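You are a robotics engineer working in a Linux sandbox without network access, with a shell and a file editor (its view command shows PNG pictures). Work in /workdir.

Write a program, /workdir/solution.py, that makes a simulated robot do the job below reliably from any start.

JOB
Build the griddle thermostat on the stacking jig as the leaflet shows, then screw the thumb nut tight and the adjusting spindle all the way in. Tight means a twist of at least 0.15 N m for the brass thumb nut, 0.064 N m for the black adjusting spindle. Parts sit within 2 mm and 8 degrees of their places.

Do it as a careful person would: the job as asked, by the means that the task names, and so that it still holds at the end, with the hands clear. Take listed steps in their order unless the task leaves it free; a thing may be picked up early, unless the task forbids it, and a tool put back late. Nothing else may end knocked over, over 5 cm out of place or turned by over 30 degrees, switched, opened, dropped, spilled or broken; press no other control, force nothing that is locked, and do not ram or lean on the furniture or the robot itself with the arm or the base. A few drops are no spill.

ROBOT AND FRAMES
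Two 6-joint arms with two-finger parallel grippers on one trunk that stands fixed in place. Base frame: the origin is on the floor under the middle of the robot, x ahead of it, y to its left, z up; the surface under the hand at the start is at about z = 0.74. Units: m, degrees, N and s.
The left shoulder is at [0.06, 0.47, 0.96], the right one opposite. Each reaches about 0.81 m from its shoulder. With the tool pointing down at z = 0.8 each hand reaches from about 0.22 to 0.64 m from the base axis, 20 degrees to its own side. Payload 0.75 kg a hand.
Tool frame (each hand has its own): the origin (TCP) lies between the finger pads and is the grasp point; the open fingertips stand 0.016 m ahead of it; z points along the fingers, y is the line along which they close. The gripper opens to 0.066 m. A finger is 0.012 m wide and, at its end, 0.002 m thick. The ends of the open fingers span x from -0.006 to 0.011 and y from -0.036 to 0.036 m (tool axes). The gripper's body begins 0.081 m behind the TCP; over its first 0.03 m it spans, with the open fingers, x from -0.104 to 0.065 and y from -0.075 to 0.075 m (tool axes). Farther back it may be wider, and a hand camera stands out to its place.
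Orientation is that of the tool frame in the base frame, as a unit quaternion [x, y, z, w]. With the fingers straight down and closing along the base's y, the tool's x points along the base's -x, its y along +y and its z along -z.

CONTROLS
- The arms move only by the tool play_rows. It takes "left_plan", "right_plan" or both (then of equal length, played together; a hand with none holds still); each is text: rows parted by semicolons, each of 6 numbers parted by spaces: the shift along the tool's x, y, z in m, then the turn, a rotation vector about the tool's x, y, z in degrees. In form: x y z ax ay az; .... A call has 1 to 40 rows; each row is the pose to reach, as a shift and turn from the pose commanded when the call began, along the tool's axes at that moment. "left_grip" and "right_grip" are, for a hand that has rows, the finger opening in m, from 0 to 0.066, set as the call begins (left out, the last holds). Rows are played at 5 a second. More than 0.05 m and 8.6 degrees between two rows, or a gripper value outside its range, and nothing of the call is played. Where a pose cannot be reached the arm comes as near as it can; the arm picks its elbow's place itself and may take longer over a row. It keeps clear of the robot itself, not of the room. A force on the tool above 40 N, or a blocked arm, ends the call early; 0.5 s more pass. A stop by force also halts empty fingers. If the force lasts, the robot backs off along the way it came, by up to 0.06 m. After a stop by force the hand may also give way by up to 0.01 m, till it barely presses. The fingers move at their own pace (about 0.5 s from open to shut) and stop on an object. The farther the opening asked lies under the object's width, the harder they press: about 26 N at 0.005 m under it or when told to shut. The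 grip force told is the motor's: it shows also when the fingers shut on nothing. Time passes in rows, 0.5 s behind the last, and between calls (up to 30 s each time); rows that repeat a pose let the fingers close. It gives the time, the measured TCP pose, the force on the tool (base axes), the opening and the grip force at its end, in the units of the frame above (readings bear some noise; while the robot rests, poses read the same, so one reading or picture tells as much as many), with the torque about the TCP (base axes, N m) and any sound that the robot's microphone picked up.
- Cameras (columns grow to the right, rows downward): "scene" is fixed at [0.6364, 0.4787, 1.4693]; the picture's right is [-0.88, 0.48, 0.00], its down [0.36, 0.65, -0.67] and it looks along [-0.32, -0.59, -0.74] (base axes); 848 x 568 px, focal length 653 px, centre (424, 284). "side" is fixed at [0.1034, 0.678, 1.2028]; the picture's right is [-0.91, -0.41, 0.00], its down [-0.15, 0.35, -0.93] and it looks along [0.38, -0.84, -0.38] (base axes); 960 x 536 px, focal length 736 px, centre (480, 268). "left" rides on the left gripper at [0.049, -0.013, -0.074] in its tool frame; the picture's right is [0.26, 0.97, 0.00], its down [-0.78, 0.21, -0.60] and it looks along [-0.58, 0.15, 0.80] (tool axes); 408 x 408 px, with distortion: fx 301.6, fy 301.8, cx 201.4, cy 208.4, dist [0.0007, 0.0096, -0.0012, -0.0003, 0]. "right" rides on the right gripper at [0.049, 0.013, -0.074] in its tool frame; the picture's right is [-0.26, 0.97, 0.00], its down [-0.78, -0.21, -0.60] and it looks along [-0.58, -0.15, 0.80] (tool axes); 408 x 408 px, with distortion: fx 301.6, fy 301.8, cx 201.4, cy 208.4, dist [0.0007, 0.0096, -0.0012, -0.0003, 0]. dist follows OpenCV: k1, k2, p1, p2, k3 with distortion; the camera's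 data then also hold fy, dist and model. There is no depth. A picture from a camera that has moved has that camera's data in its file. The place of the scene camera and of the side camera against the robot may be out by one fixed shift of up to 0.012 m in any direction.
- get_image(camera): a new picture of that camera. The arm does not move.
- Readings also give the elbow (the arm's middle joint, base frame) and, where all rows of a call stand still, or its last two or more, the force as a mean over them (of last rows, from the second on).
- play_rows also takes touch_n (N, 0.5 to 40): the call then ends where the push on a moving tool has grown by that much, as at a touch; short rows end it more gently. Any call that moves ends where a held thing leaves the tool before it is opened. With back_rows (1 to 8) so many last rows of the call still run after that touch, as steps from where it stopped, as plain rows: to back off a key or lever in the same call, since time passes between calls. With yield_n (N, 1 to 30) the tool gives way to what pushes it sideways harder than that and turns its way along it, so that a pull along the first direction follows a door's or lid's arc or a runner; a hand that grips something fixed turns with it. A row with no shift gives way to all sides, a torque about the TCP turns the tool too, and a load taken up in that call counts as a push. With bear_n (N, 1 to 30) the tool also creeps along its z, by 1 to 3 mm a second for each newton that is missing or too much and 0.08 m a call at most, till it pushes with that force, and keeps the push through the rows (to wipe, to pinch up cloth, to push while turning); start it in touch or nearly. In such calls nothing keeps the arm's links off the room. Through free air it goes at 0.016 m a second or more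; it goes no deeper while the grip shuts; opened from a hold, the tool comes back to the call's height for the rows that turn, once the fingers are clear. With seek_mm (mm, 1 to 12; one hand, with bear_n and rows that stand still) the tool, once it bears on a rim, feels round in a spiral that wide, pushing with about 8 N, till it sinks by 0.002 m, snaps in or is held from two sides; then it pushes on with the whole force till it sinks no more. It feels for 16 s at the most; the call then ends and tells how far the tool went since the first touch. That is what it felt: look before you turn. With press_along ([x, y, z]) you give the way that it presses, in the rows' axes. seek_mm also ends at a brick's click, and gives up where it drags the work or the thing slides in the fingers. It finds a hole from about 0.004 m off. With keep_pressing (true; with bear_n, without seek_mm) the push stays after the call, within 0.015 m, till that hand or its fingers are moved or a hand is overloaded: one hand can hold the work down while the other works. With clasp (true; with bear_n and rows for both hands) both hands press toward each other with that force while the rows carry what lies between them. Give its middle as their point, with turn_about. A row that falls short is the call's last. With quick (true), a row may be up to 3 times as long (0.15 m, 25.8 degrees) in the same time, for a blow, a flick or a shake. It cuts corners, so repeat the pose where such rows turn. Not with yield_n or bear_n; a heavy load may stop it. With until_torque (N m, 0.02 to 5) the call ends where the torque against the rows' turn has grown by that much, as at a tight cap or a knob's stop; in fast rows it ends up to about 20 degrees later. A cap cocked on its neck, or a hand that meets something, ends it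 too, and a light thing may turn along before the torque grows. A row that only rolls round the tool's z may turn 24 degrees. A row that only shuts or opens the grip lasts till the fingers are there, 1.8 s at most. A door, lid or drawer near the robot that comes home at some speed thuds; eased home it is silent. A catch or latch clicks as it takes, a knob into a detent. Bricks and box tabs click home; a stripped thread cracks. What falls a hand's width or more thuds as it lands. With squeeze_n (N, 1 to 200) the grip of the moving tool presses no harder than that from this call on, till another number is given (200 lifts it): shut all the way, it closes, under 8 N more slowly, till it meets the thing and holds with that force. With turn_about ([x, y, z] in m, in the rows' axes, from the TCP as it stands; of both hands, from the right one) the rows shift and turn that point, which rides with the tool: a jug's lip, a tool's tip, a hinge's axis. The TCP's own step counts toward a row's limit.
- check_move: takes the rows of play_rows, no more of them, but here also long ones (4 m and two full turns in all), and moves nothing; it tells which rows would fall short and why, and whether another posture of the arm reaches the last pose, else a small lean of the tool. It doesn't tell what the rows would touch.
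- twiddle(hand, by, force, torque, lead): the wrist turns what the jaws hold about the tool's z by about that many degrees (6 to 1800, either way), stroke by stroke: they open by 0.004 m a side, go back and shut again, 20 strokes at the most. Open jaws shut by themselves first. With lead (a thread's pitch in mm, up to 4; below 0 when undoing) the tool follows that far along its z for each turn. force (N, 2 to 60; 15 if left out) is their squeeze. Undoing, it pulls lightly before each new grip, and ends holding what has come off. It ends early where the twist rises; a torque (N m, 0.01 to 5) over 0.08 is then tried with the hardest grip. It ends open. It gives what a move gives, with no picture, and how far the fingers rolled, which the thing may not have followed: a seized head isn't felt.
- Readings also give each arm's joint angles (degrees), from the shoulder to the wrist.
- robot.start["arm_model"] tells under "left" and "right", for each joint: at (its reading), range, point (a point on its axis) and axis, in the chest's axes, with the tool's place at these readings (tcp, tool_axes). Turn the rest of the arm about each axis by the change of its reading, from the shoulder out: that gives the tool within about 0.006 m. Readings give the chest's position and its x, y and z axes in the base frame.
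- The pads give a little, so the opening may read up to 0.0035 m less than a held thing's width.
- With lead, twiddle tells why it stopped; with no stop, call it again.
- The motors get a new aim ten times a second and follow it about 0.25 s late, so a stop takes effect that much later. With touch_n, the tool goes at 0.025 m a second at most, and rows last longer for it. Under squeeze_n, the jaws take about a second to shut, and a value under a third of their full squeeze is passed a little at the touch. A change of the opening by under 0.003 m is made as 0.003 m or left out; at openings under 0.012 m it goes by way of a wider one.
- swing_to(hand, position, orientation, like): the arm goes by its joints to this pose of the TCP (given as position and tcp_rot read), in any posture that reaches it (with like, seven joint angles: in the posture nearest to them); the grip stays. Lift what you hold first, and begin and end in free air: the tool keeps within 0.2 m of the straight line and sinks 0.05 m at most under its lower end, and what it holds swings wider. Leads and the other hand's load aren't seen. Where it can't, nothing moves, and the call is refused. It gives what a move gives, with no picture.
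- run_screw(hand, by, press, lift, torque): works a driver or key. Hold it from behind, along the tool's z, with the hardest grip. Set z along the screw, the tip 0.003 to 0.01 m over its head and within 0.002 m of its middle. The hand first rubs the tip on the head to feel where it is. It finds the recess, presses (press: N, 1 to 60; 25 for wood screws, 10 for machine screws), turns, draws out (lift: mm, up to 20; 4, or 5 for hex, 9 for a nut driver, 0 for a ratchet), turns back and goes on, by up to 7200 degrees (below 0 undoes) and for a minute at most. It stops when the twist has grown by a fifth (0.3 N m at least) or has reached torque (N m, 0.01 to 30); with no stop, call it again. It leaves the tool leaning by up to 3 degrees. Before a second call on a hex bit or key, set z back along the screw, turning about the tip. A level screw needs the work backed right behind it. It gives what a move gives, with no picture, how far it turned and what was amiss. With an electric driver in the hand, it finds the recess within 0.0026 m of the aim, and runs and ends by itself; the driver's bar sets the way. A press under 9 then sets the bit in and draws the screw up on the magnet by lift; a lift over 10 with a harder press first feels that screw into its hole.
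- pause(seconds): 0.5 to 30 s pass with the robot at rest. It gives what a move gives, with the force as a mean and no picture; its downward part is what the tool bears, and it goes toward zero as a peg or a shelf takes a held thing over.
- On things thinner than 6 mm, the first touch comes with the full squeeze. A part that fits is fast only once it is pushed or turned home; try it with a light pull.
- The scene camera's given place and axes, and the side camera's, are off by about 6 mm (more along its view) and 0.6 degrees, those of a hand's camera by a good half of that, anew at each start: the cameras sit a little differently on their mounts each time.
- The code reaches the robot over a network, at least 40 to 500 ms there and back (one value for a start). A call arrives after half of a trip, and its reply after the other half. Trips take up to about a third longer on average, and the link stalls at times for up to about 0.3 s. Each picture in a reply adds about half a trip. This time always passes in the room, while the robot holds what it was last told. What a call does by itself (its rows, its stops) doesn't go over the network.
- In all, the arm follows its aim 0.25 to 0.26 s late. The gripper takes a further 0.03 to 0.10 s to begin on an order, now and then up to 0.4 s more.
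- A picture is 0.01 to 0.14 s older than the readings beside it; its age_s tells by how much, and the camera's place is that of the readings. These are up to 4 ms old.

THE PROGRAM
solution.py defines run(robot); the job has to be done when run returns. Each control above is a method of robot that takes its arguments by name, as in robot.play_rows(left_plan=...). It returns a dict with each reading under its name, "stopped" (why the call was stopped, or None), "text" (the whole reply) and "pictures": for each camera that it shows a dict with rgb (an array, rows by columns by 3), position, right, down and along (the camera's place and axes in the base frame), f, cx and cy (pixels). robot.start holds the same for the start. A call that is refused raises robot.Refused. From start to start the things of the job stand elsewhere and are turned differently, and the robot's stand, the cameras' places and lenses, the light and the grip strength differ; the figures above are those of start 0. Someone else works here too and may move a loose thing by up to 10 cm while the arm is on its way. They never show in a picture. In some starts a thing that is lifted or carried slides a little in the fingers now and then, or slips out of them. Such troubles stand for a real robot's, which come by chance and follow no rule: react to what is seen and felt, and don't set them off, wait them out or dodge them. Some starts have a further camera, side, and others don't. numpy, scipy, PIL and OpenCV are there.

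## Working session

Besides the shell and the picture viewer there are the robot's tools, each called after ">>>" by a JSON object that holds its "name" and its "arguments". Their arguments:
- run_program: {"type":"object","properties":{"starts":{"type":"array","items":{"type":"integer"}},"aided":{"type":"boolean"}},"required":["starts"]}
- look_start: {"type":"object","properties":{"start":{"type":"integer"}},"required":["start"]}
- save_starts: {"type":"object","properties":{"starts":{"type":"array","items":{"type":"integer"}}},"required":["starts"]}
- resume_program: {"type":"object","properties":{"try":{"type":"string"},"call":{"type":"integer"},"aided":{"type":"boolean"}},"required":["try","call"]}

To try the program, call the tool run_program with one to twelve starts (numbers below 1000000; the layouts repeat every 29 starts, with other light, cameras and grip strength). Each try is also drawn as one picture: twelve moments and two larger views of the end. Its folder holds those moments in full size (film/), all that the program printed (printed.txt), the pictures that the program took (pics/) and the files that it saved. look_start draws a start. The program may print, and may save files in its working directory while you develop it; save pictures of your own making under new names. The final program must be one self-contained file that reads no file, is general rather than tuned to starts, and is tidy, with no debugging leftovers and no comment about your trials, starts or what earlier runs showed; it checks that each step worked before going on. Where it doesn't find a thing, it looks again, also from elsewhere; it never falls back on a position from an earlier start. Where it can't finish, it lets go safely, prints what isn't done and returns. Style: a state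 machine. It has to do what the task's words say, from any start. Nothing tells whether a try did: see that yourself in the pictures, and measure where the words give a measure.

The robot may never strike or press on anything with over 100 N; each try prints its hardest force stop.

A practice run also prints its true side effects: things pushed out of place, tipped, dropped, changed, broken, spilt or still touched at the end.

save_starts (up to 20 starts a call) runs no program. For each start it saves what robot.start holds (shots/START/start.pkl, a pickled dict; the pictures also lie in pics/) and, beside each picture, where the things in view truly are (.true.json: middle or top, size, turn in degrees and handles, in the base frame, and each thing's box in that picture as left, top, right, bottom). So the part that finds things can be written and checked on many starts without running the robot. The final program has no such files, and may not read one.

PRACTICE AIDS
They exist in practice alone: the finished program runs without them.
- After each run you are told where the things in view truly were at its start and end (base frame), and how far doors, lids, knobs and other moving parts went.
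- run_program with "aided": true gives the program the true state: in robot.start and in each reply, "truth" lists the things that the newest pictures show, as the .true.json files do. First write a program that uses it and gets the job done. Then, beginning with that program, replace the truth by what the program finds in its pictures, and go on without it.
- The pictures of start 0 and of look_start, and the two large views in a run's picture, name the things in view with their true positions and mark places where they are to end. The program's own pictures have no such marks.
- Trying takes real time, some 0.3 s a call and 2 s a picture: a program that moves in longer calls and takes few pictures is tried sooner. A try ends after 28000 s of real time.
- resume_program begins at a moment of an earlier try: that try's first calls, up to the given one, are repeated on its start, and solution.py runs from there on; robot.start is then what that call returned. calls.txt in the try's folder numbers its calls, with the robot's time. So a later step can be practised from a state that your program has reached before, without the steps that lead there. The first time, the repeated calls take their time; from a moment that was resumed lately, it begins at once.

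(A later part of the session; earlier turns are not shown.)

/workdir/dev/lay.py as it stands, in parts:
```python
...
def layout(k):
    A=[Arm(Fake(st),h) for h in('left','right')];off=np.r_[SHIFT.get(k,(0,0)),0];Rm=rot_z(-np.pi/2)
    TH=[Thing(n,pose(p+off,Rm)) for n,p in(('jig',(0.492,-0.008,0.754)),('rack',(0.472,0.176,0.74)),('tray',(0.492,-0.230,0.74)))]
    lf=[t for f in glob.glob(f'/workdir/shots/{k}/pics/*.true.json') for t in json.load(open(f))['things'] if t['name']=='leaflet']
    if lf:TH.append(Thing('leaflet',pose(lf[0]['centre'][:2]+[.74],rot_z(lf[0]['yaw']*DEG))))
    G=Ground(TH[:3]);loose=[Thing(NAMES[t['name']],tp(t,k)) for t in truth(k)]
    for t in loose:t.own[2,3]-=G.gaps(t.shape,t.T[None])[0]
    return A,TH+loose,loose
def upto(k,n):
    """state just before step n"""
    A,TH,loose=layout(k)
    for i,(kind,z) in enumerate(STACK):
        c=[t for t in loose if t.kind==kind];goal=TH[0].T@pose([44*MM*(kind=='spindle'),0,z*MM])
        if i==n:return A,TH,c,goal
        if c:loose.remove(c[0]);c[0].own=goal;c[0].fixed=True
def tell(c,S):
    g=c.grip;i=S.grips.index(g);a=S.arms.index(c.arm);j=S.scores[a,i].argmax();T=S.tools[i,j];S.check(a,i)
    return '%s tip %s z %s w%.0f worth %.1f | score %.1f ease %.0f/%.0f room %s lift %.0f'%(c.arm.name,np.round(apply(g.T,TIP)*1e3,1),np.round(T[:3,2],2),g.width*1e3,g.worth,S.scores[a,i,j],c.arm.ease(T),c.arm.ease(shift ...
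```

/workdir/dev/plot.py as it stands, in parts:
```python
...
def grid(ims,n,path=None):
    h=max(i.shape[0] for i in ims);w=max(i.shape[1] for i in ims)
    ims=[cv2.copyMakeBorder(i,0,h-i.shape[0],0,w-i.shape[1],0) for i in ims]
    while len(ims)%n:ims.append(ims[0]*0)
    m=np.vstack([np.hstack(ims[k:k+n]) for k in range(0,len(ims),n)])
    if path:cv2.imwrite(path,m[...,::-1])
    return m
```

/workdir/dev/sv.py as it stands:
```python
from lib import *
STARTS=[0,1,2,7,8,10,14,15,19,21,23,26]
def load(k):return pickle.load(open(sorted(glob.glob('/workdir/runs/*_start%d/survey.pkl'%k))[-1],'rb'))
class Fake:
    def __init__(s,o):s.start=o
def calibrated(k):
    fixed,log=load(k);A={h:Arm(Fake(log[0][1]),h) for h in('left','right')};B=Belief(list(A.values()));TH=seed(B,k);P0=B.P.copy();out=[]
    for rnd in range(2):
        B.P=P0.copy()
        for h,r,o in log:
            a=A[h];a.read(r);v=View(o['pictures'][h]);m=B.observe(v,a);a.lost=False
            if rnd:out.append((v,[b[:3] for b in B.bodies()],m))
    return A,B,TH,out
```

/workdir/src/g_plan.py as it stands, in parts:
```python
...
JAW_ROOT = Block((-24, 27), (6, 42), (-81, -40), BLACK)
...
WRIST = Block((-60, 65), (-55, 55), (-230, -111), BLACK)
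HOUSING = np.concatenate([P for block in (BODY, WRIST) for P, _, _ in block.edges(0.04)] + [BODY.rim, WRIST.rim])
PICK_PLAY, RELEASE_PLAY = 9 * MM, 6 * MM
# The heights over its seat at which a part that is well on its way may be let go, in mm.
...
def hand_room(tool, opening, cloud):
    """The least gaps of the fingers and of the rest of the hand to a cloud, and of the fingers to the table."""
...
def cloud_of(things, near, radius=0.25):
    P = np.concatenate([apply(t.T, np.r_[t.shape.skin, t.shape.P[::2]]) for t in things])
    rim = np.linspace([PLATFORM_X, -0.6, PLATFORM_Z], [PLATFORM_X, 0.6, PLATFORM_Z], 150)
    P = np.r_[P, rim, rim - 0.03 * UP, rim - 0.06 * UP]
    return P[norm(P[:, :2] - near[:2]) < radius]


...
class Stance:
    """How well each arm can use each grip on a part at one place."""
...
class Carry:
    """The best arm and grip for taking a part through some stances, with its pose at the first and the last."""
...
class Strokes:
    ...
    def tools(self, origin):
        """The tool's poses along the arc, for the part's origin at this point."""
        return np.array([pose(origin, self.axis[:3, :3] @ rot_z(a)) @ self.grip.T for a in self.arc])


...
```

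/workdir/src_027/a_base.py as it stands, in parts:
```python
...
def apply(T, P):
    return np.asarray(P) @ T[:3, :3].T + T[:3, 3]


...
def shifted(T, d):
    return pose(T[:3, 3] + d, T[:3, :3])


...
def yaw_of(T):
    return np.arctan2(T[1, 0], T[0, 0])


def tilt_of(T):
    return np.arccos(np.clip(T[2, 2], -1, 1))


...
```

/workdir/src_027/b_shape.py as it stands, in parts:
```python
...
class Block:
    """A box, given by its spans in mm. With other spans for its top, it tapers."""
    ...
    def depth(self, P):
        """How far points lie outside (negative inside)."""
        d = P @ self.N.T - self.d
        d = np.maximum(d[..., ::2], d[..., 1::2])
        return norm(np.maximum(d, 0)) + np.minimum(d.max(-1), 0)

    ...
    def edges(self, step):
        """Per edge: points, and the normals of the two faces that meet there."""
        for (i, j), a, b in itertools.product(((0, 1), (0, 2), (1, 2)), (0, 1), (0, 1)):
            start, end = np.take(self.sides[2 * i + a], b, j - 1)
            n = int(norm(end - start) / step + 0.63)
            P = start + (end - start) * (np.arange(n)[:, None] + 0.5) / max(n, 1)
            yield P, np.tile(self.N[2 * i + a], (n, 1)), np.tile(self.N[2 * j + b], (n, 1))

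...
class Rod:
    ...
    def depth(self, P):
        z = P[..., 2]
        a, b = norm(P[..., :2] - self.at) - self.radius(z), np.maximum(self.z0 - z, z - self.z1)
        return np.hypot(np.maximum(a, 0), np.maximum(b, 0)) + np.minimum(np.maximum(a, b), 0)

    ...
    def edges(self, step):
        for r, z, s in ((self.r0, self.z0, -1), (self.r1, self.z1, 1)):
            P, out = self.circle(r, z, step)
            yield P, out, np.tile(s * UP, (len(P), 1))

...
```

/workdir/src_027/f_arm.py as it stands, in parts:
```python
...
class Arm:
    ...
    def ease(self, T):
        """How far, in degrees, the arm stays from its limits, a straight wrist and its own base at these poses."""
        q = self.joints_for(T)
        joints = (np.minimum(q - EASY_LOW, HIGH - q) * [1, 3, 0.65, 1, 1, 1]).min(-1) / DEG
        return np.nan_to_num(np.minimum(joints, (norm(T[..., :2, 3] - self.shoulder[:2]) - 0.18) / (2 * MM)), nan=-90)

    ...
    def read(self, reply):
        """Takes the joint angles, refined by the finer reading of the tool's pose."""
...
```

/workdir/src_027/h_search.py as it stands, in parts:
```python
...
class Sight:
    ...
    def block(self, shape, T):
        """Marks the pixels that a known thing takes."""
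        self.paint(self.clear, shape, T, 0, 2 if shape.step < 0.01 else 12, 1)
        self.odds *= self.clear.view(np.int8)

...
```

View /workdir/v/a.png

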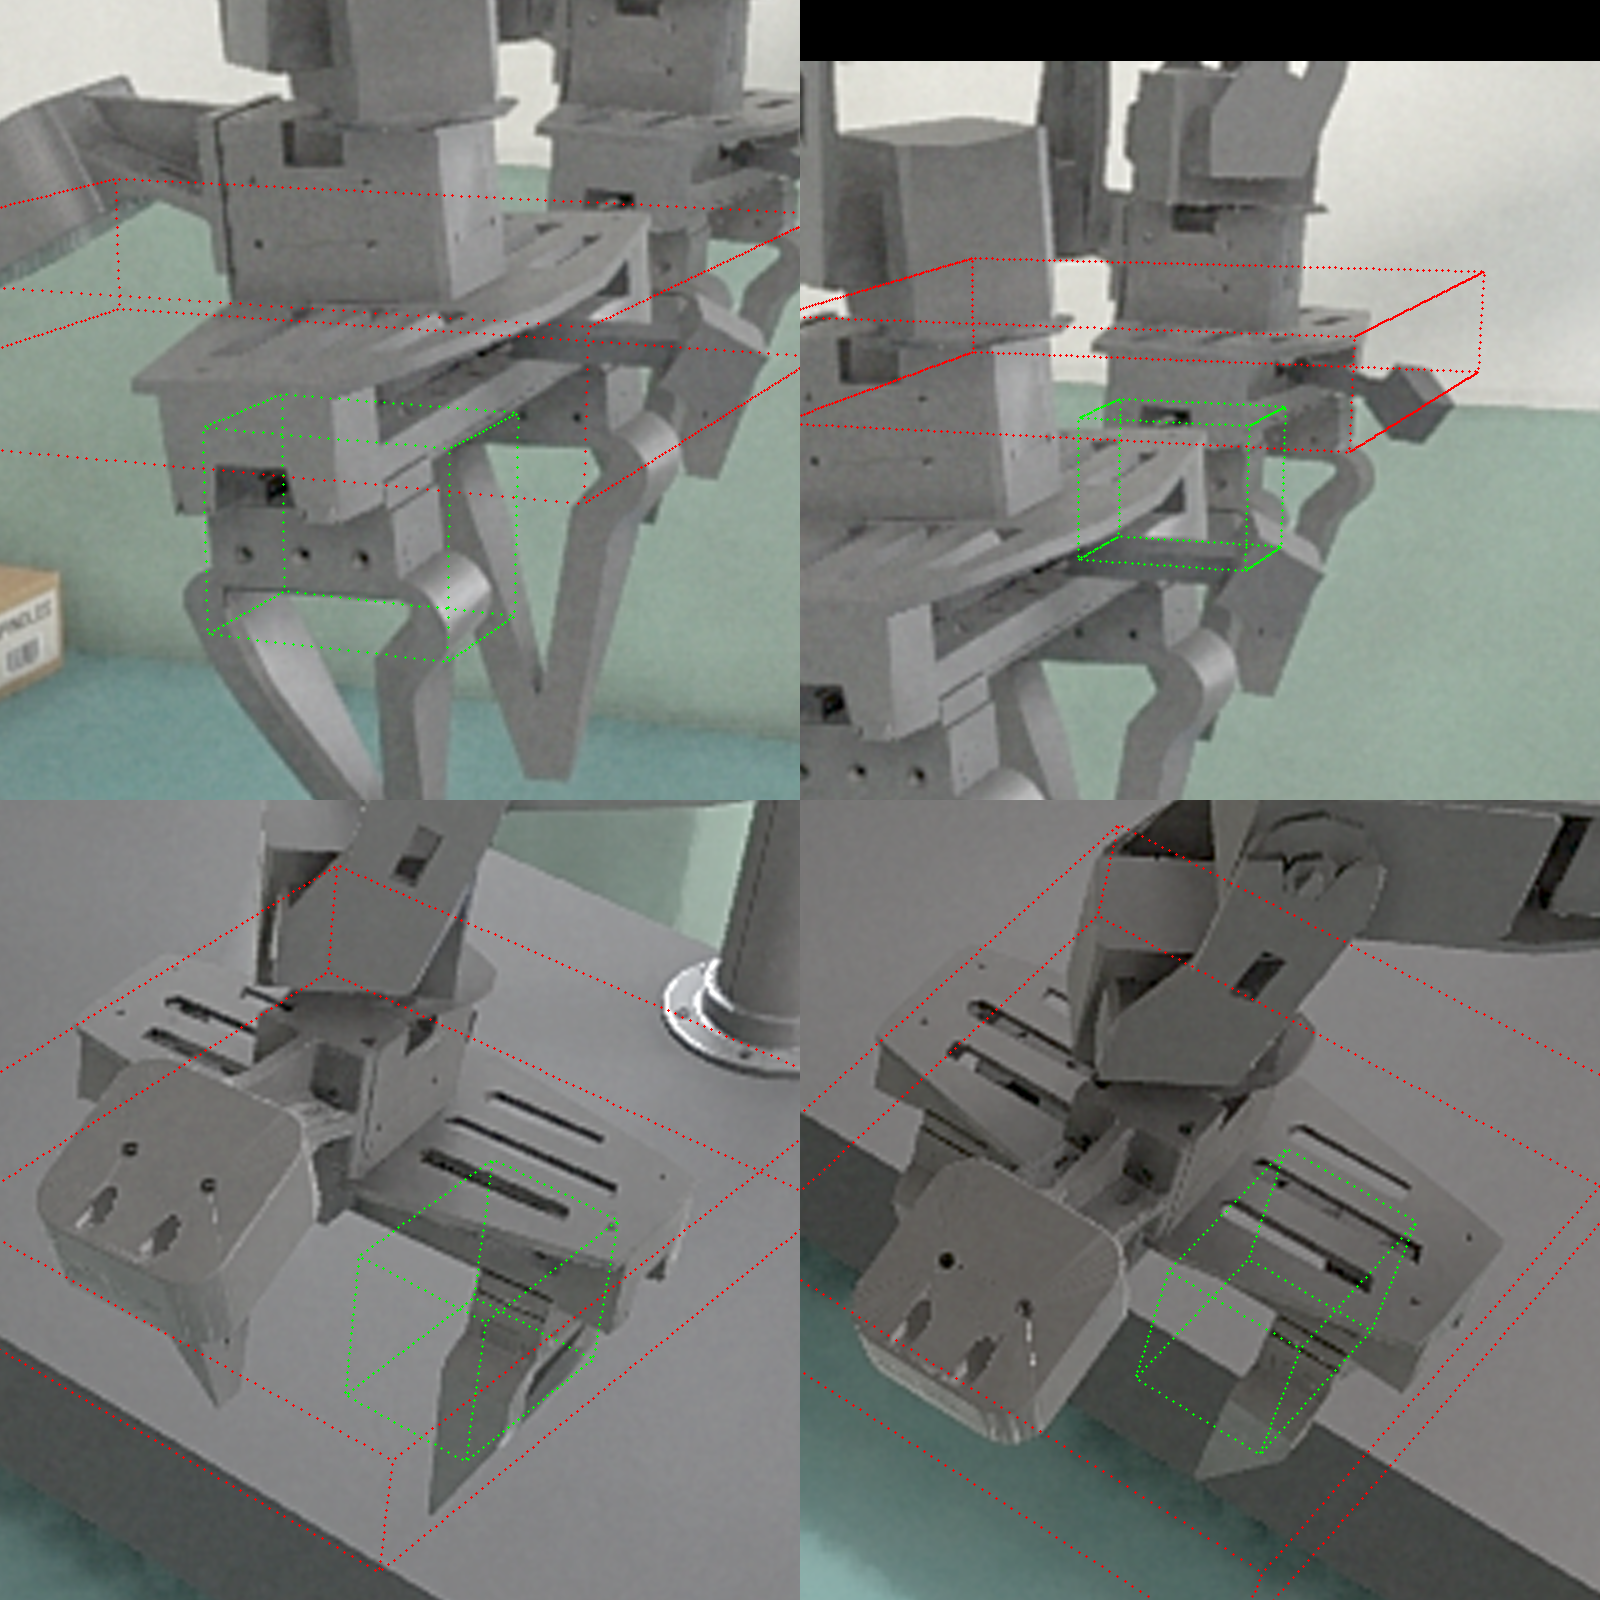

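```bash
cd /workdir && grep -n "BODY\|WRIST\|HOUSING" src/*.py && sed -n 1,75p src/b_shape.py
```

```text
src/g_plan.py:7:BODY = Block((-104, 65), (-75, 75), (-111, -81), BLACK)
src/g_plan.py:8:WRIST = Block((-60, 65), (-55, 55), (-230, -111), BLACK)
src/g_plan.py:9:HOUSING = np.concatenate([P for block in (BODY, WRIST) for P, _, _ in block.edges(0.04)] + [BODY.rim, WRIST.rim])
src/g_plan.py:91:    rest = min(BODY.depth(Q).min(initial=1), WRIST.depth(Q).min(initial=1), JAW_ROOT.depth(half).min(initial=1))
src/g_plan.py:98:    P = spread_over(tools, HOUSING)
src/g_plan.py:259:    cloud = np.concatenate(fingers + [apply(held, HOUSING)])
src/i_bench.py:36:        return np.concatenate([FINGERTIPS, HOUSING] + [apply(t.own, t.shape.hull) for t in self.things if t.holder is arm])
# ---------------------------------------------------------------- solid shapes

class Block:
    """A box, given by its spans in mm. With other spans for its top, it tapers."""

    def __init__(self, x, y, z, stuff, top=None):
        spans = ((x, y), top or (x, y))
        self.corner = np.array([[[[spans[k][0][i], spans[k][1][j], z[k]] for k in (0, 1)]
                                 for j in (0, 1)] for i in (0, 1)]) * MM
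        self.stuff, self.rim = stuff, self.corner.reshape(-1, 3)
        self.sides = [np.take(self.corner, end, axis) for axis in range(3) for end in (0, 1)]
        N = unit(np.array([cross(f[1, 1] - f[0, 0], f[0, 1] - f[1, 0]) for f in self.sides]) / MM ** 2)
        middles = np.array([f.mean((0, 1)) for f in self.sides])
        self.N = N * np.sign(np.sum(N * (middles - middles.mean(0)), 1))[:, None]
        self.d = np.sum(self.N * middles, 1)

    def depth(self, P):
        """How far points lie outside (negative inside)."""
        d = P @ self.N.T - self.d
        d = np.maximum(d[..., ::2], d[..., 1::2])
        return norm(np.maximum(d, 0)) + np.minimum(d.max(-1), 0)

    def span(self, P, D):
        """Where the rays P + t D enter and leave."""
        rate = D @ self.N.T
        t = (self.d - P @ self.N.T) / np.where(np.abs(rate) < 1e-9, 1e-9, rate)
        return np.where(rate <= -1e-9, t, -9).max(-1), np.where(rate > -1e-9, t, 9).min(-1)

    def edges(self, step):
        """Per edge: points, and the normals of the two faces that meet there."""
        for (i, j), a, b in itertools.product(((0, 1), (0, 2), (1, 2)), (0, 1), (0, 1)):
            start, end = np.take(self.sides[2 * i + a], b, j - 1)
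            n = int(norm(end - start) / step + 0.63)
            P = start + (end - start) * (np.arange(n)[:, None] + 0.5) / max(n, 1)
            yield P, np.tile(self.N[2 * i + a], (n, 1)), np.tile(self.N[2 * j + b], (n, 1))

    def faces(self, step):
        for f, N in zip(self.sides, self.N):
            n, m = (int(norm(d).max() / step + 0.99) for d in (f[1] - f[0], f[:, 1] - f[:, 0]))
            u, v = ((np.arange(k)[:, None] + 0.5) / k for k in (n, m))
            rows = f[0] + (f[1] - f[0]) * u[:, None]
            P = (rows[:, :1] + (rows[:, 1:] - rows[:, :1]) * v).reshape(-1, 3)
            yield P, np.tile(N, (len(P), 1))


class Rod:
    """An upright cylinder or blunt cone, given in mm. As a bore it is cut out of a shape."""

    def __init__(self, d, z, stuff=None, at=(0, 0)):
        self.r0, self.r1 = np.broadcast_to(d, 2) * MM / 2
        self.z0, self.z1 = np.array(z) * MM
        self.at = np.array(at) * MM
        self.stuff = stuff
        self.rim = np.r_[self.circle(self.r0, self.z0, self.r0 / 2)[0], self.circle(self.r1, self.z1, self.r1 / 2)[0]]

    def radius(self, z):
        return self.r0 + (self.r1 - self.r0) * np.clip((z - self.z0) / (self.z1 - self.z0), 0, 1)

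    def depth(self, P):
        z = P[..., 2]
        a, b = norm(P[..., :2] - self.at) - self.radius(z), np.maximum(self.z0 - z, z - self.z1)
        return np.hypot(np.maximum(a, 0), np.maximum(b, 0)) + np.minimum(np.maximum(a, b), 0)

    def span(self, P, D, radius=None):
        r = radius or min(self.r0, self.r1) * 0.7 + max(self.r0, self.r1) * 0.3
        x, y = P[:, 0] - self.at[0], P[:, 1] - self.at[1]
        a = D[:, 0] ** 2 + D[:, 1] ** 2 + 1e-12
        b = x * D[:, 0] + y * D[:, 1]
        root = np.sqrt(np.maximum(b * b - a * (x * x + y * y - r * r), 0))
        dz = np.where(np.abs(D[:, 2]) < 1e-9, 1e-9, D[:, 2])
        t0, t1 = (self.z0 - P[:, 2]) / dz, (self.z1 - P[:, 2]) / dz
        return np.maximum((-b - root) / a, np.minimum(t0, t1)), np.minimum((-b + root) / a, np.maximum(t0, t1))

    def circle(self, r, z, step):
        n = max(6, int(2 * np.pi * r / step + 0.63))
```

```bash
cd /workdir && python3 - <<'E'
p='src/g_plan.py';s=open(p).read()
a=s.index('BODY = Block');b=s.index('PICK_PLAY, RELEASE_PLAY')
s=s[:a]+'''# The rail, the camera blocks on its two sides, and the wrist.
BODY = (Block((-38, 38), (-77, 77), (-108, -74), BLACK), Block((-104, -30), (-28, 28), (-150, -92), BLACK),
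        Block((30, 68), (-30, 30), (-100, -70), BLACK, top=((38, 58), (-30, 30))),
        Block((-45, 45), (-45, 45), (-230, -108), BLACK))
HOUSING = np.concatenate([P for block in BODY for P, _, _ in block.edges(0.06)] + [block.rim for block in BODY])
'''+s[b:]
s=s.replace("rest = min(BODY.depth(Q).min(initial=1), WRIST.depth(Q).min(initial=1), JAW_ROOT.depth(half).min(initial=1))",
"rest = min([JAW_ROOT.depth(half).min(initial=1)] + [block.depth(Q[Q[:, 2] < -0.04]).min(initial=1) for block in BODY])")
open(p,'w').write(s)
E
cd dev; export OPENBLAS_NUM_THREADS=1; cat > t30.py <<'E'
from lay import *
print(len(HOUSING))
for a in sys.argv[1:]:
    k,n=map(int,a.split(':'));A,TH,c,goal=upto(k,n)
    for p in c:
        O=[t for t in TH if t is not p];B=Stance(A,p.kind,p.T,O);print(k,p.kind,np.round(p.T[:3,3],3));C=Carry(Stance(A,p.kind,p.T,O))
        if C.score>-12:print('  ok',tell(C,Stance(A,p.kind,p.T,O)) if 0 else C.score);continue
        out=[]
        for at in np.argwhere(B.scores>-99):
            T=B.tools[at[1],at[2]];g=B.grips[at[1]];w=g.width+PICK_PLAY
            r={t.kind:np.min([hand_room(shifted(T,h*MM*UP),w,cloud_of([t],p.T[:3,3])) for h in(2,14)],0)*1e3 for t in O}
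            f=min(r,key=lambda k:r[k][0]);h=min(r,key=lambda k:r[k][1])
            out.append((min(r[f][0],r[h][1]-5,r[f][2]),'%s z%s x%.1f s%.1f ease %.0f/%.0f fingers %s %.1f rest %s %.1f table %.1f'%(A[at[0]].name,np.round(T[:3,2],2),T[2,0],B.scores[tuple(at)],A[at[0]].ease(T),A[at[0]].ease(shifted(T,.07*UP)),f,r[f][0],h,r[h][1],r[f][2])))
        for o in sorted(out)[::-1][:8]:print('   ',o[1])
E
python3 t30.py 3:3 23:2 13:0 14:6 2>&1 | tail -60; python3 - <<'E'
import sys;sys.path.insert(0,'/workdir/dev')
from lay import *
for k in(3,13,23):
    A,TH,loose=layout(k);print(k,[(t.kind,np.round(apply(t.T,t.shape.centre),3).tolist(),round(yaw_of(t.T)/DEG),round(tilt_of(t.T)/DEG)) for t in TH])
E
```

```text
98
3 ring [ 0.63 -0.03  0.74]
  ok -8.547588443566118
3 ring [ 0.54 -0.41  0.74]
  ok 0.16666666666666746
3 ring [ 0.39 -0.45  0.74]
  ok 0.16666666666666746
23 tube [0.62 0.1  0.75]
    left z[ 0.39 -0.14 -0.91] x0.1 s-6.0 ease 7/12 fingers rack 10.5 rest brass 21.1 table 0.7
    left z[ 0.39 -0.14 -0.91] x0.1 s-4.7 ease 9/13 fingers rack 7.4 rest brass 18.9 table 0.6
    left z[ 0.39 -0.14 -0.91] x-0.1 s-6.8 ease 7/11 fingers rack 9.8 rest brass 21.2 table 0.4
    left z[ 0.39 -0.14 -0.91] x-0.1 s-8.3 ease 4/10 fingers rack 13.3 rest brass 23.7 table 0.3
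    left z[ 0.35 -0.31 -0.88] x0.2 s-2.0 ease 19/18 fingers rack 6.8 rest brass 11.4 table -0.1
    left z[ 0.35 -0.31 -0.88] x0.2 s-2.0 ease 20/19 fingers rack 4.3 rest brass 10.0 table -0.1
    left z[ 0.35 -0.31 -0.88] x-0.2 s-2.5 ease 19/19 fingers rack 6.8 rest brass 12.2 table -0.3
    left z[ 0.35 -0.31 -0.88] x-0.2 s-2.5 ease 18/18 fingers rack 10.0 rest brass 14.0 table -0.4
13 bracket [0.37 0.28 0.74]
  ok 0.16666666666666746
14 copper [ 0.5  -0.07  0.75]
    right z[ 0.23 -0.08 -0.97] x-0.2 s-0.6 ease 17/15 fingers jig 1.0 rest bracket 7.6 table 14.6
    right z[ 0.13 -0.05 -0.99] x0.1 s-2.0 ease 13/10 fingers jig 1.0 rest bracket 10.5 table 14.6
    right z[ 0.13 -0.05 -0.99] x-0.1 s-3.4 ease 12/9 fingers jig 1.0 rest bracket 13.2 table 14.6
    right z[ 0.32 -0.12 -0.94] x-0.3 s-0.8 ease 19/17 fingers jig 0.9 rest bracket 9.2 table 14.6
    right z[ 0.2  -0.13 -0.97] x-0.2 s-2.2 ease 14/11 fingers jig 0.8 rest bracket 8.0 table 14.4
    right z[ 0.23 -0.08 -0.97] x0.2 s-0.1 ease 17/14 fingers jig 0.8 rest bracket 8.3 table 14.6
    right z[ 0.23 -0.08 -0.97] x0.2 s-0.3 ease 16/14 fingers jig 0.8 rest bracket 11.5 table 14.6
    right z[ 0.23 -0.08 -0.97] x0.2 s-0.1 ease 17/15 fingers jig 0.8 rest bracket 6.4 table 14.6
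3 [('jig', [0.492, -0.074, 0.76], -90, 0), ('rack', [0.472, 0.126, 0.748], -90, 0), ('tray', [0.492, -0.28, 0.755], -90, 0), ('bracket', [0.327, -0.013, 0.762], -106, 0), ('bimetal', [0.43, 0.127, 0.762], -90, 0), ('tube', [0.369, -0.124, 0.753], 97, 0), ('ring', [0.634, -0.032, 0.744], -67, 0), ('brass', [0.472, 0.134, 0.763], -90, 0), ('ring', [0.538, -0.406, 0.744], -143, 0), ('copper', [0.442, -0.041, 0.746], -74, 3), ('ring', [0.39, -0.454, 0.744], 171, 0), ('bridge', [0.491, -0.284, 0.754], -90, 0), ('nut', [0.427, -0.069, 0.747], 27, 0), ('spindle', [0.579, -0.021, 0.749], -153, 67)]
13 [('jig', [0.492, -0.024, 0.76], -90, 0), ('rack', [0.472, 0.176, 0.748], -90, 0), ('tray', [0.492, -0.23, 0.755], -90, 0), ('bracket', [0.367, 0.264, 0.762], -103, 0), ('bimetal', [0.433, 0.178, 0.762], -93, 0), ('tube', [0.572, -0.225, 0.753], -36, 0), ('ring', [0.567, -0.101, 0.744], -133, 0), ('brass', [0.474, 0.183, 0.763], -91, 0), ('ring', [0.458, -0.124, 0.744], -55, 0), ('copper', [0.337, 0.159, 0.746], -160, 3), ('ring', [0.504, -0.346, 0.744], 92, 0), ('bridge', [0.489, -0.226, 0.754], -86, 0), ('nut', [0.336, -0.092, 0.747], 46, 0), ('spindle', [0.525, 0.015, 0.756], -141, 102)]
23 [('jig', [0.592, -0.024, 0.76], -90, 0), ('rack', [0.572, 0.176, 0.748], -90, 0), ('tray', [0.592, -0.23, 0.755], -90, 0), ('bracket', [0.374, 0.201, 0.762], -154, 0), ('bimetal', [0.53, 0.177, 0.762], -90, 0), ('tube', [0.619, 0.091, 0.746], -98, 90), ('ring', [0.461, 0.106, 0.744], -113, 0), ('brass', [0.572, 0.184, 0.763], -90, 0), ('ring', [0.667, -0.116, 0.744], 163, 0), ('copper', [0.398, 0.064, 0.761], -8, 28), ('ring', [0.389, 0.084, 0.744], 99, 0), ('bridge', [0.568, -0.217, 0.763], -82, 0), ('nut', [0.619, -0.368, 0.747], -164, 0), ('spindle', [0.433, -0.209, 0.749], 25, 67)]
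```

```bash
cd /workdir/dev; export OPENBLAS_NUM_THREADS=1; python3 - <<'E'
s=open('t30.py').read()
s=s.replace("k,n=map(int,a.split(':'));A,TH,c,goal=upto(k,n)","k,n=map(int,a.split(':')[:2]);A,TH,c,goal=upto(k,n)\n    if a.count(':')>1:c=[t for t in TH if t.kind==a.split(':')[2]]")
open('t30.py','w').write(s)
E
python3 t30.py 13:0:spindle 7:0:spindle 14:0:copper 23:3 23:0:copper; python3 - <<'E'
from plot import *
import cv2,glob,json
ims=[]
for k in (13,7):
  for cam in('scene','side','left'):
    im=cv2.imread(glob.glob(f'/workdir/shots/{k}/pics/*{cam}.png')[0])[:,:,::-1]
    t=[t for t in json.load(open(glob.glob(f'/workdir/shots/{k}/pics/*{cam}.true.json')[0]))['things'] if 'spindle' in t['name']]
    if not t:continue
    print(t[0]);b=t[0]['box'];x,y=int((b[0]+b[2])/2),int((b[1]+b[3])/2);im=cv2.copyMakeBorder(im,50,50,50,50,0)
    ims.append(cv2.resize(im[y:y+100,x:x+100],None,fx=5,fy=5,interpolation=cv2.INTER_CUBIC))
grid(ims,3,'/workdir/v/a.png')
E
```

```text
98
13 spindle [0.51 0.   0.76]
  ok -9.446082399806226
7 spindle [ 0.47 -0.1   0.76]
  ok -2.3457384892315107
14 copper [ 0.5  -0.07  0.75]
  ok -2.8333333333333326
23 ring [0.46 0.11 0.74]
  ok 0.16666666666666746
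23 ring [ 0.67 -0.12  0.74]
  ok -1.666666666666667
23 ring [0.39 0.08 0.74]
  ok 0.16666666666666746
23 copper [0.39 0.07 0.75]
  ok 0.3750000000000032
{'name': 'black adjusting spindle', 'centre': [0.525, 0.015, 0.756], 'size': [0.026, 0.025, 0.036], 'yaw': 129.0, 'tilt': 102, 'foot_top_z': [0.74, 0.772], 'box': [294, 366, 316, 396]}
{'name': 'black adjusting spindle', 'centre': [0.525, 0.015, 0.756], 'size': [0.026, 0.025, 0.036], 'yaw': 129.0, 'tilt': 102, 'foot_top_z': [0.74, 0.772], 'box': [393, 337, 424, 359]}
{'name': 'black adjusting spindle', 'centre': [0.525, 0.015, 0.756], 'size': [0.026, 0.025, 0.036], 'yaw': 129.0, 'tilt': 102, 'foot_top_z': [0.74, 0.772]}Traceback (most recent call last):
  File "<stdin>", line 9, in <module>
KeyError: 'box'
```

View /workdir/v/a.png

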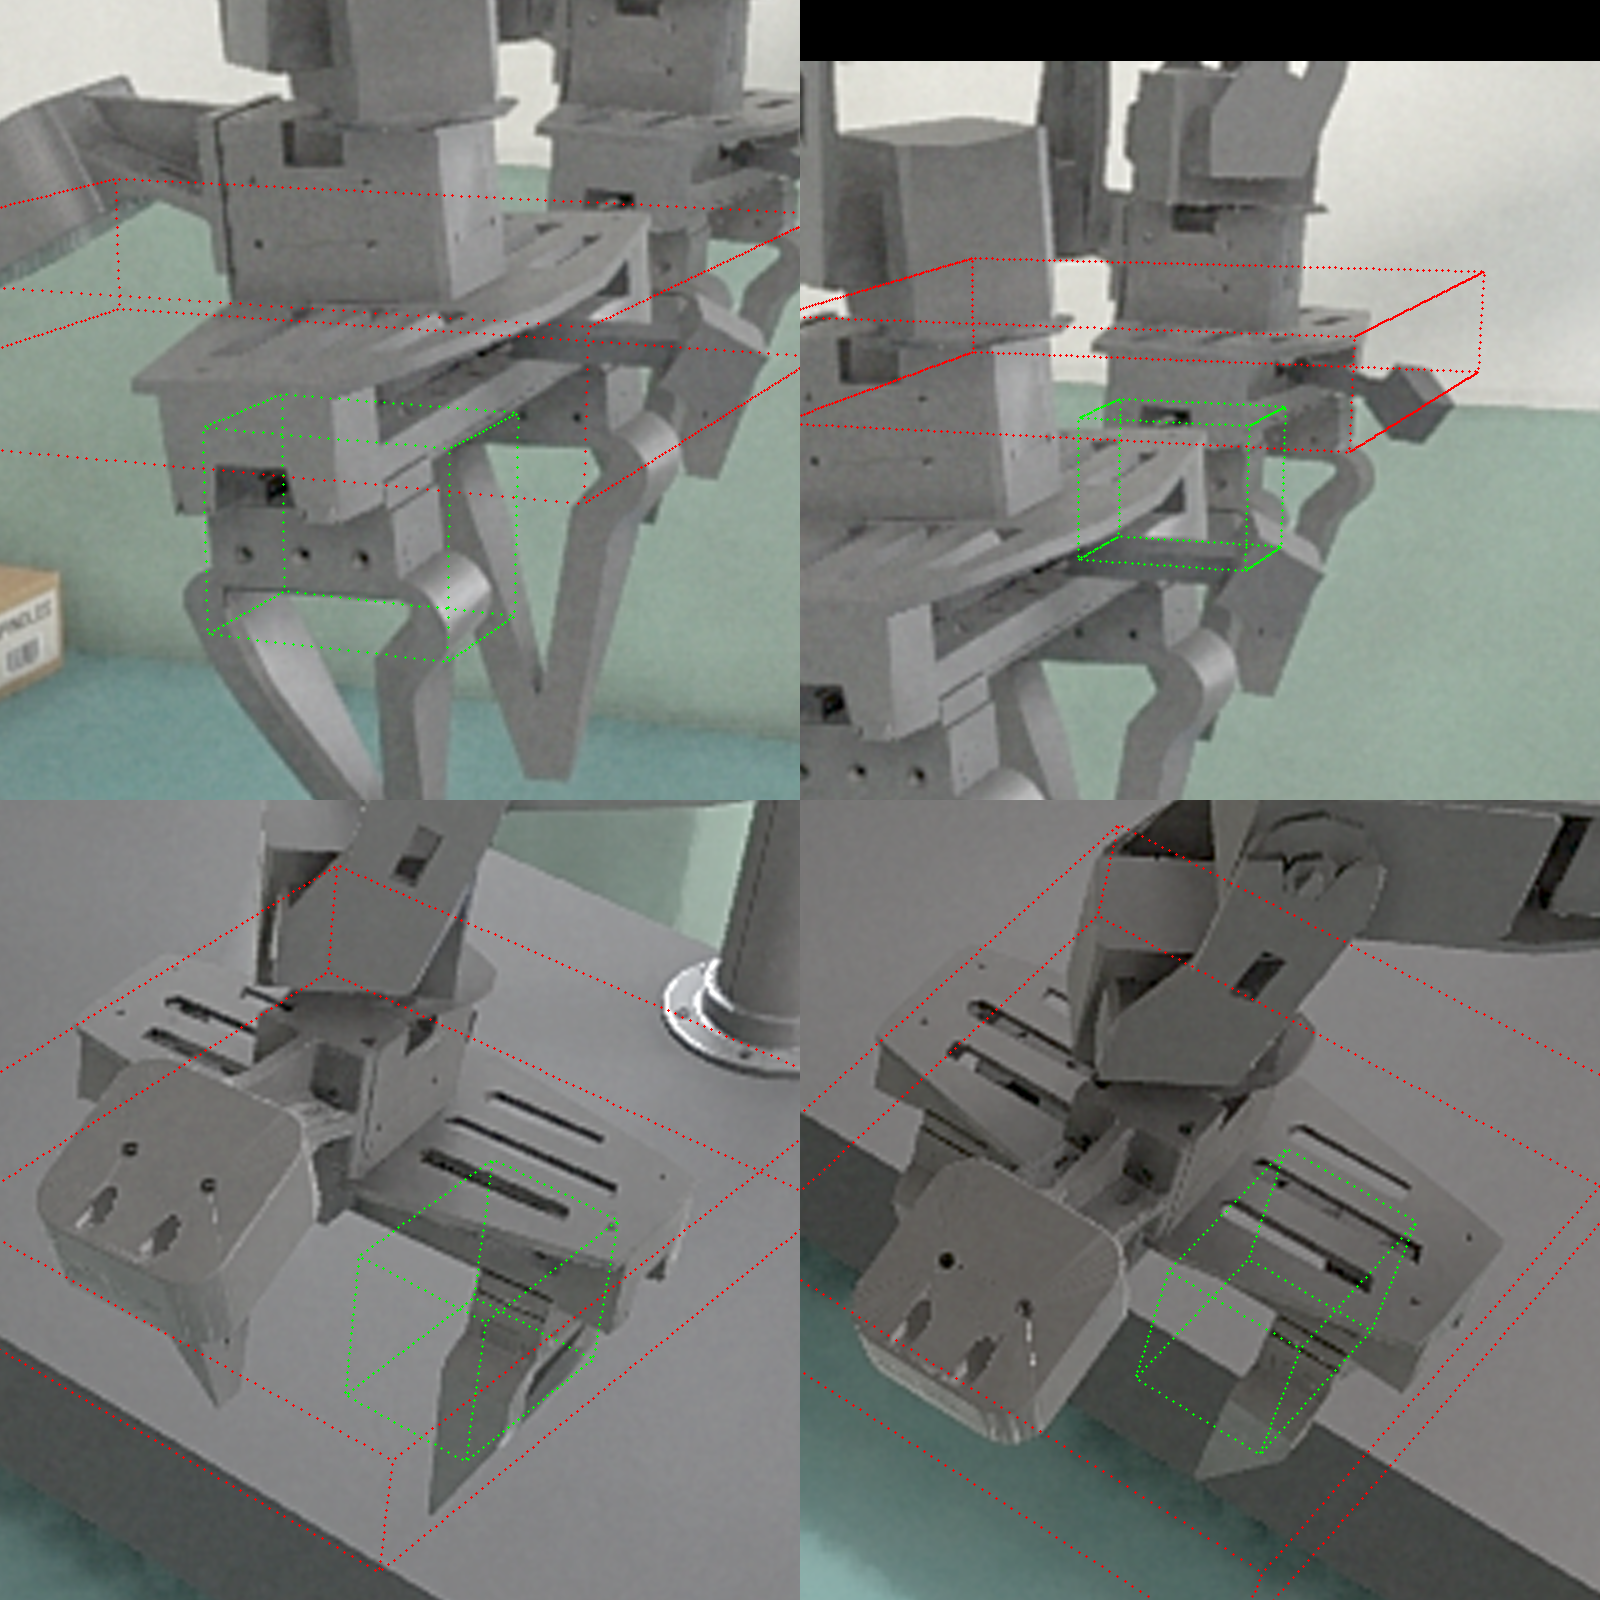

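```bash
cd /workdir; for s in 59 60 62 67 69 70 74 75 76 84; do echo $s $(cat runs/027_start$s/printed.txt | cut -c1-300); grep -n "^[a-z_]*: \|== recover\|== back_off" runs/027_start$s/log.txt | cut -c1-140 | head -8; done; grep -c "dip False" runs/027*/log.txt | xargs; grep -c "dip True" runs/027*/log.txt | xargs
```

```text
59 left [] n 760 cpu 105 MB 267 repeats {'9stroke': 25, '10stroke': 25}
60 left ['bimetal', 'tube', 'ring', 'brass', 'ring', 'copper', 'ring', 'bridge', 'nut', 'spindle'] n 251 cpu 158 MB 264 repeats {}
62 left [] n 754 cpu 96 MB 266 repeats {'9pick': 2, '9stroke': 23, '10check': 2, '10screw': 2, '10stroke': 26}
67 left [] n 777 cpu 102 MB 265 repeats {'6pick': 2, '6route': 2, '9stroke': 26, '10pick': 2, '10route': 2, '10stroke': 23}
69 left [] n 814 cpu 109 MB 264 repeats {'6pick': 2, '6route': 2, '6thread': 2, '9stroke': 28, '10pick': 2, '10route': 2, '10stroke': 28}
305:thread: stopped in row 8 (right hand): the held thing left the tool; the commanded pose is now the measured one
306:== recover n380 t742 cpu71 copper copper
70 left [] n 853 cpu 111 MB 266 repeats {'5pick': 2, '9stroke': 29, '10pick': 2, '10route': 2, '10check': 3, '10screw': 3, '10stroke': 28}
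74 left [] n 758 cpu 97 MB 266 repeats {'9pick': 2, '9stroke': 25, '10stroke': 22}
75 left ['copper', 'ring', 'bridge', 'nut', 'spindle'] n 417 cpu 76 MB 266 repeats {'1pick': 2}
71:pick: stopped in row 6 (left hand): the held thing left the tool; the commanded pose is now the measured one
72:== recover n165 t444 cpu53 bimetal bimetal
76 left [] n 726 cpu 97 MB 264 repeats {'9stroke': 23, '10stroke': 23}
84 left [] n 813 cpu 112 MB 270 repeats {'9stroke': 27, '10pick': 2, '10check': 4, '10screw': 4, '10stroke': 26}
runs/027_start59/log.txt:3 runs/027_start60/log.txt:0 runs/027_start62/log.txt:0 runs/027_start67/log.txt:1 runs/027_start69/log.txt:1 runs/027_start70/log.txt:3 runs/027_start74/log.txt:4 runs/027_start75/log.txt:2 runs/027_start76/log.txt:2 runs/027_start84/log.txt:2
runs/027_start59/log.txt:11 runs/027_start60/log.txt:2 runs/027_start62/log.txt:11 runs/027_start67/log.txt:11 runs/027_start69/log.txt:11 runs/027_start70/log.txt:11 runs/027_start74/log.txt:11 runs/027_start75/log.txt:6 runs/027_start76/log.txt:11 runs/027_start84/log.txt:11
```

```bash
cd /workdir; sed -n 1,110p src/h_search.py
```

```text
# ---------------------------------------------------------------- finding things in pictures

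# For each stuff, set against the table's own: log red/green, log blue/green, log brightness; then their spreads.
TONES = np.array([[[0.36, 0.0, 0.25], [0.1, 0.035, 0.5]], [[0.56, -0.7, 0], [0.14, 0.24, 0.5]],
                  [[0.88, -0.44, 0], [0.15, 0.13, 0.45]], [[0.42, -0.035, 0.65], [0.06, 0.035, 0.35]],
                  [[0.7, -0.18, -0.2], [0.12, 0.07, 0.45]], [[0.37, 0.01, -0.8], [0.1, 0.045, 0.4]],
                  [[0.455, -0.1, 0.4], [0.06, 0.035, 0.6]], [[0.36, 0.06, 0.05], [0.08, 0.04, 0.45]],
                  [[0, -0.005, -0.2], [0.08, 0.05, 0.8]]], np.float32)
CELL = 0.004
CELLS = np.stack(np.meshgrid(np.arange(0.19, 0.76, CELL), np.arange(-0.6, 0.6, CELL), TABLE_Z), -1)[:, :, 0]


class Sight:
    """A view, and how far each pixel speaks for each stuff rather than for what is known to be there."""

    def __init__(self, view, bodies):
        self.view = view
        rgb = cv2.GaussianBlur(view.rgb.astype(np.float32), (0, 0), 0.7)
        log = np.log(rgb + 6)
        tone = np.dstack([log[..., 0] - log[..., 1], log[..., 2] - log[..., 1], np.log(rgb.mean(2) + 6)])
        teal = (tone[..., 0] < -0.25) & (np.abs(tone[..., 1]) < 0.2) & (tone[..., 2] > 3.8)
        tone -= np.median(tone[teal], 0) if teal.mean() > 0.02 else np.float32([-0.43, -0.01, 4.7])
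        like = np.array([np.exp(-0.5 * np.square((tone - mean) / spread) @ np.ones(3, np.float32))
                         for mean, spread in TONES])
        behind = np.full((view.h, view.w), TABLE, np.uint8)
        for shape, T, thing in sorted(bodies, key=lambda body: body[1][2, 3]):
            if thing and thing.ground:
                self.paint(behind, shape, T)
        there = np.take_along_axis(like, behind[None].astype(int), 0)
        odds = 100 * (like[:TABLE] - there - 0.015) / (like[:TABLE] + there + 0.06)
        odds[STEEL] = np.where(behind == CREAM, np.maximum(odds[STEEL], odds[STEEL] / 2), odds[STEEL])
        self.odds = np.pad(odds.astype(np.int8), ((0, 0), (1, 1), (1, 1)))
        self.clear = np.pad(np.ones_like(behind), 1)
        for shape, T, thing in bodies:
            if not (thing and thing.ground):
                self.block(shape, T)

    def narrow(self):
        """Discounts patches of one stuff that are wider than any part."""
        width = int(0.045 * self.view.f / (self.view.T[2, 3] - TABLE_Z)) | 1
        for odds in self.odds:
            odds[:] = np.maximum(odds - 1.5 * np.maximum(cv2.blur(odds.astype(np.float32), (width, width)), 0), -100)
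        self.odds *= self.clear.view(np.int8)

    def paint(self, image, shape, T, value=None, rim=0, pad=0):
        """Fills in the shape with a value, or else with its stuffs."""
        for solid in shape.solids:
            P = apply(T, solid.rim if shape.step < 0.01 else shape.P)
            P = P[(P - self.view.T[:3, 3]) @ self.view.T[:3, 2] > 0.01]
            if len(P):
                outline = cv2.convexHull(((self.view.project(P) + pad) * 8).astype(np.int32))
                cv2.fillConvexPoly(image, outline, solid.stuff if value is None else value, shift=3)
                if rim:
                    cv2.polylines(image, [outline], True, value, rim, shift=3)

    def block(self, shape, T):
        """Marks the pixels that a known thing takes."""
        self.paint(self.clear, shape, T, 0, 2 if shape.step < 0.01 else 12, 1)
        self.odds *= self.clear.view(np.int8)

    def pixels(self, P):
        u, v = np.moveaxis(self.view.project(P) + 1.5, -1, 0)
        return np.clip(v, 0, self.view.h + 1).astype(int), np.clip(u, 0, self.view.w + 1).astype(int)


def footprint(things):
    """Marks the table's cells that lie under these things."""
    marks = np.zeros(CELLS.shape[:2], np.uint8)
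    for thing in things:
        for solid in thing.shape.solids:
            cells = (apply(thing.T, solid.rim) - CELLS[0, 0])[:, :2] / CELL
            cv2.fillConvexPoly(marks, cv2.convexHull((cells * 8).astype(np.int32)), 1, shift=3)
    return marks


def smoothed(marks, width):
    return cv2.blur(marks.astype(np.float32), (int(width / CELL) | 1,) * 2)


def unexplained(sights, things):
    """How much each cell asks for a closer look: most where something small and unknown lies, less if unseen."""
    raised = footprint([t for t in things if t.kind in FIXTURES])
    P = CELLS + UP * (0.003 + 0.012 * raised[..., None])
    bare, seen = np.zeros((2,) + raised.shape, bool)
    for sight in sights:
        at = sight.pixels(P)
        bare |= sight.odds.max(0)[at] < -35
        seen |= sight.clear[at] > 0
    taken = smoothed(footprint([t for t in things if t.kind not in FIXTURES]), 0.012) > 0
    odd, unseen = seen & ~bare & ~taken, ~seen & ~taken
    small = smoothed(odd, 0.012) * np.maximum(1 - 4 * smoothed(odd, 0.12), 0) * (1 - 0.5 * raised)
    return np.maximum(small, 0.3 * smoothed(unseen, 0.03))


class Ground:
    """The height of the table and of what is fixed on it."""

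    def __init__(self, fixtures):
        self.z = np.full((1200, 600), TABLE_Z, np.float32)
        tops = [apply(t.T, solid.rim) for t in fixtures for solid in t.shape.solids]
        for P in sorted(tops, key=lambda P: P[:, 2].max()):
            outline = cv2.convexHull(((P - CELLS[0, 0])[:, :2] / MM * 8).astype(np.int32))
            cv2.fillConvexPoly(self.z, outline, float(P[:, 2].max()), shift=3)
        self.z = cv2.erode(self.z, np.ones((4, 4), np.uint8))

    def under(self, P):
        at = np.clip((P - CELLS[0, 0])[..., :2] / MM + 1, 0, (599, 1199)).astype(int)
        return self.z[at[..., 1], at[..., 0]]

    def gaps(self, shape, poses):
```

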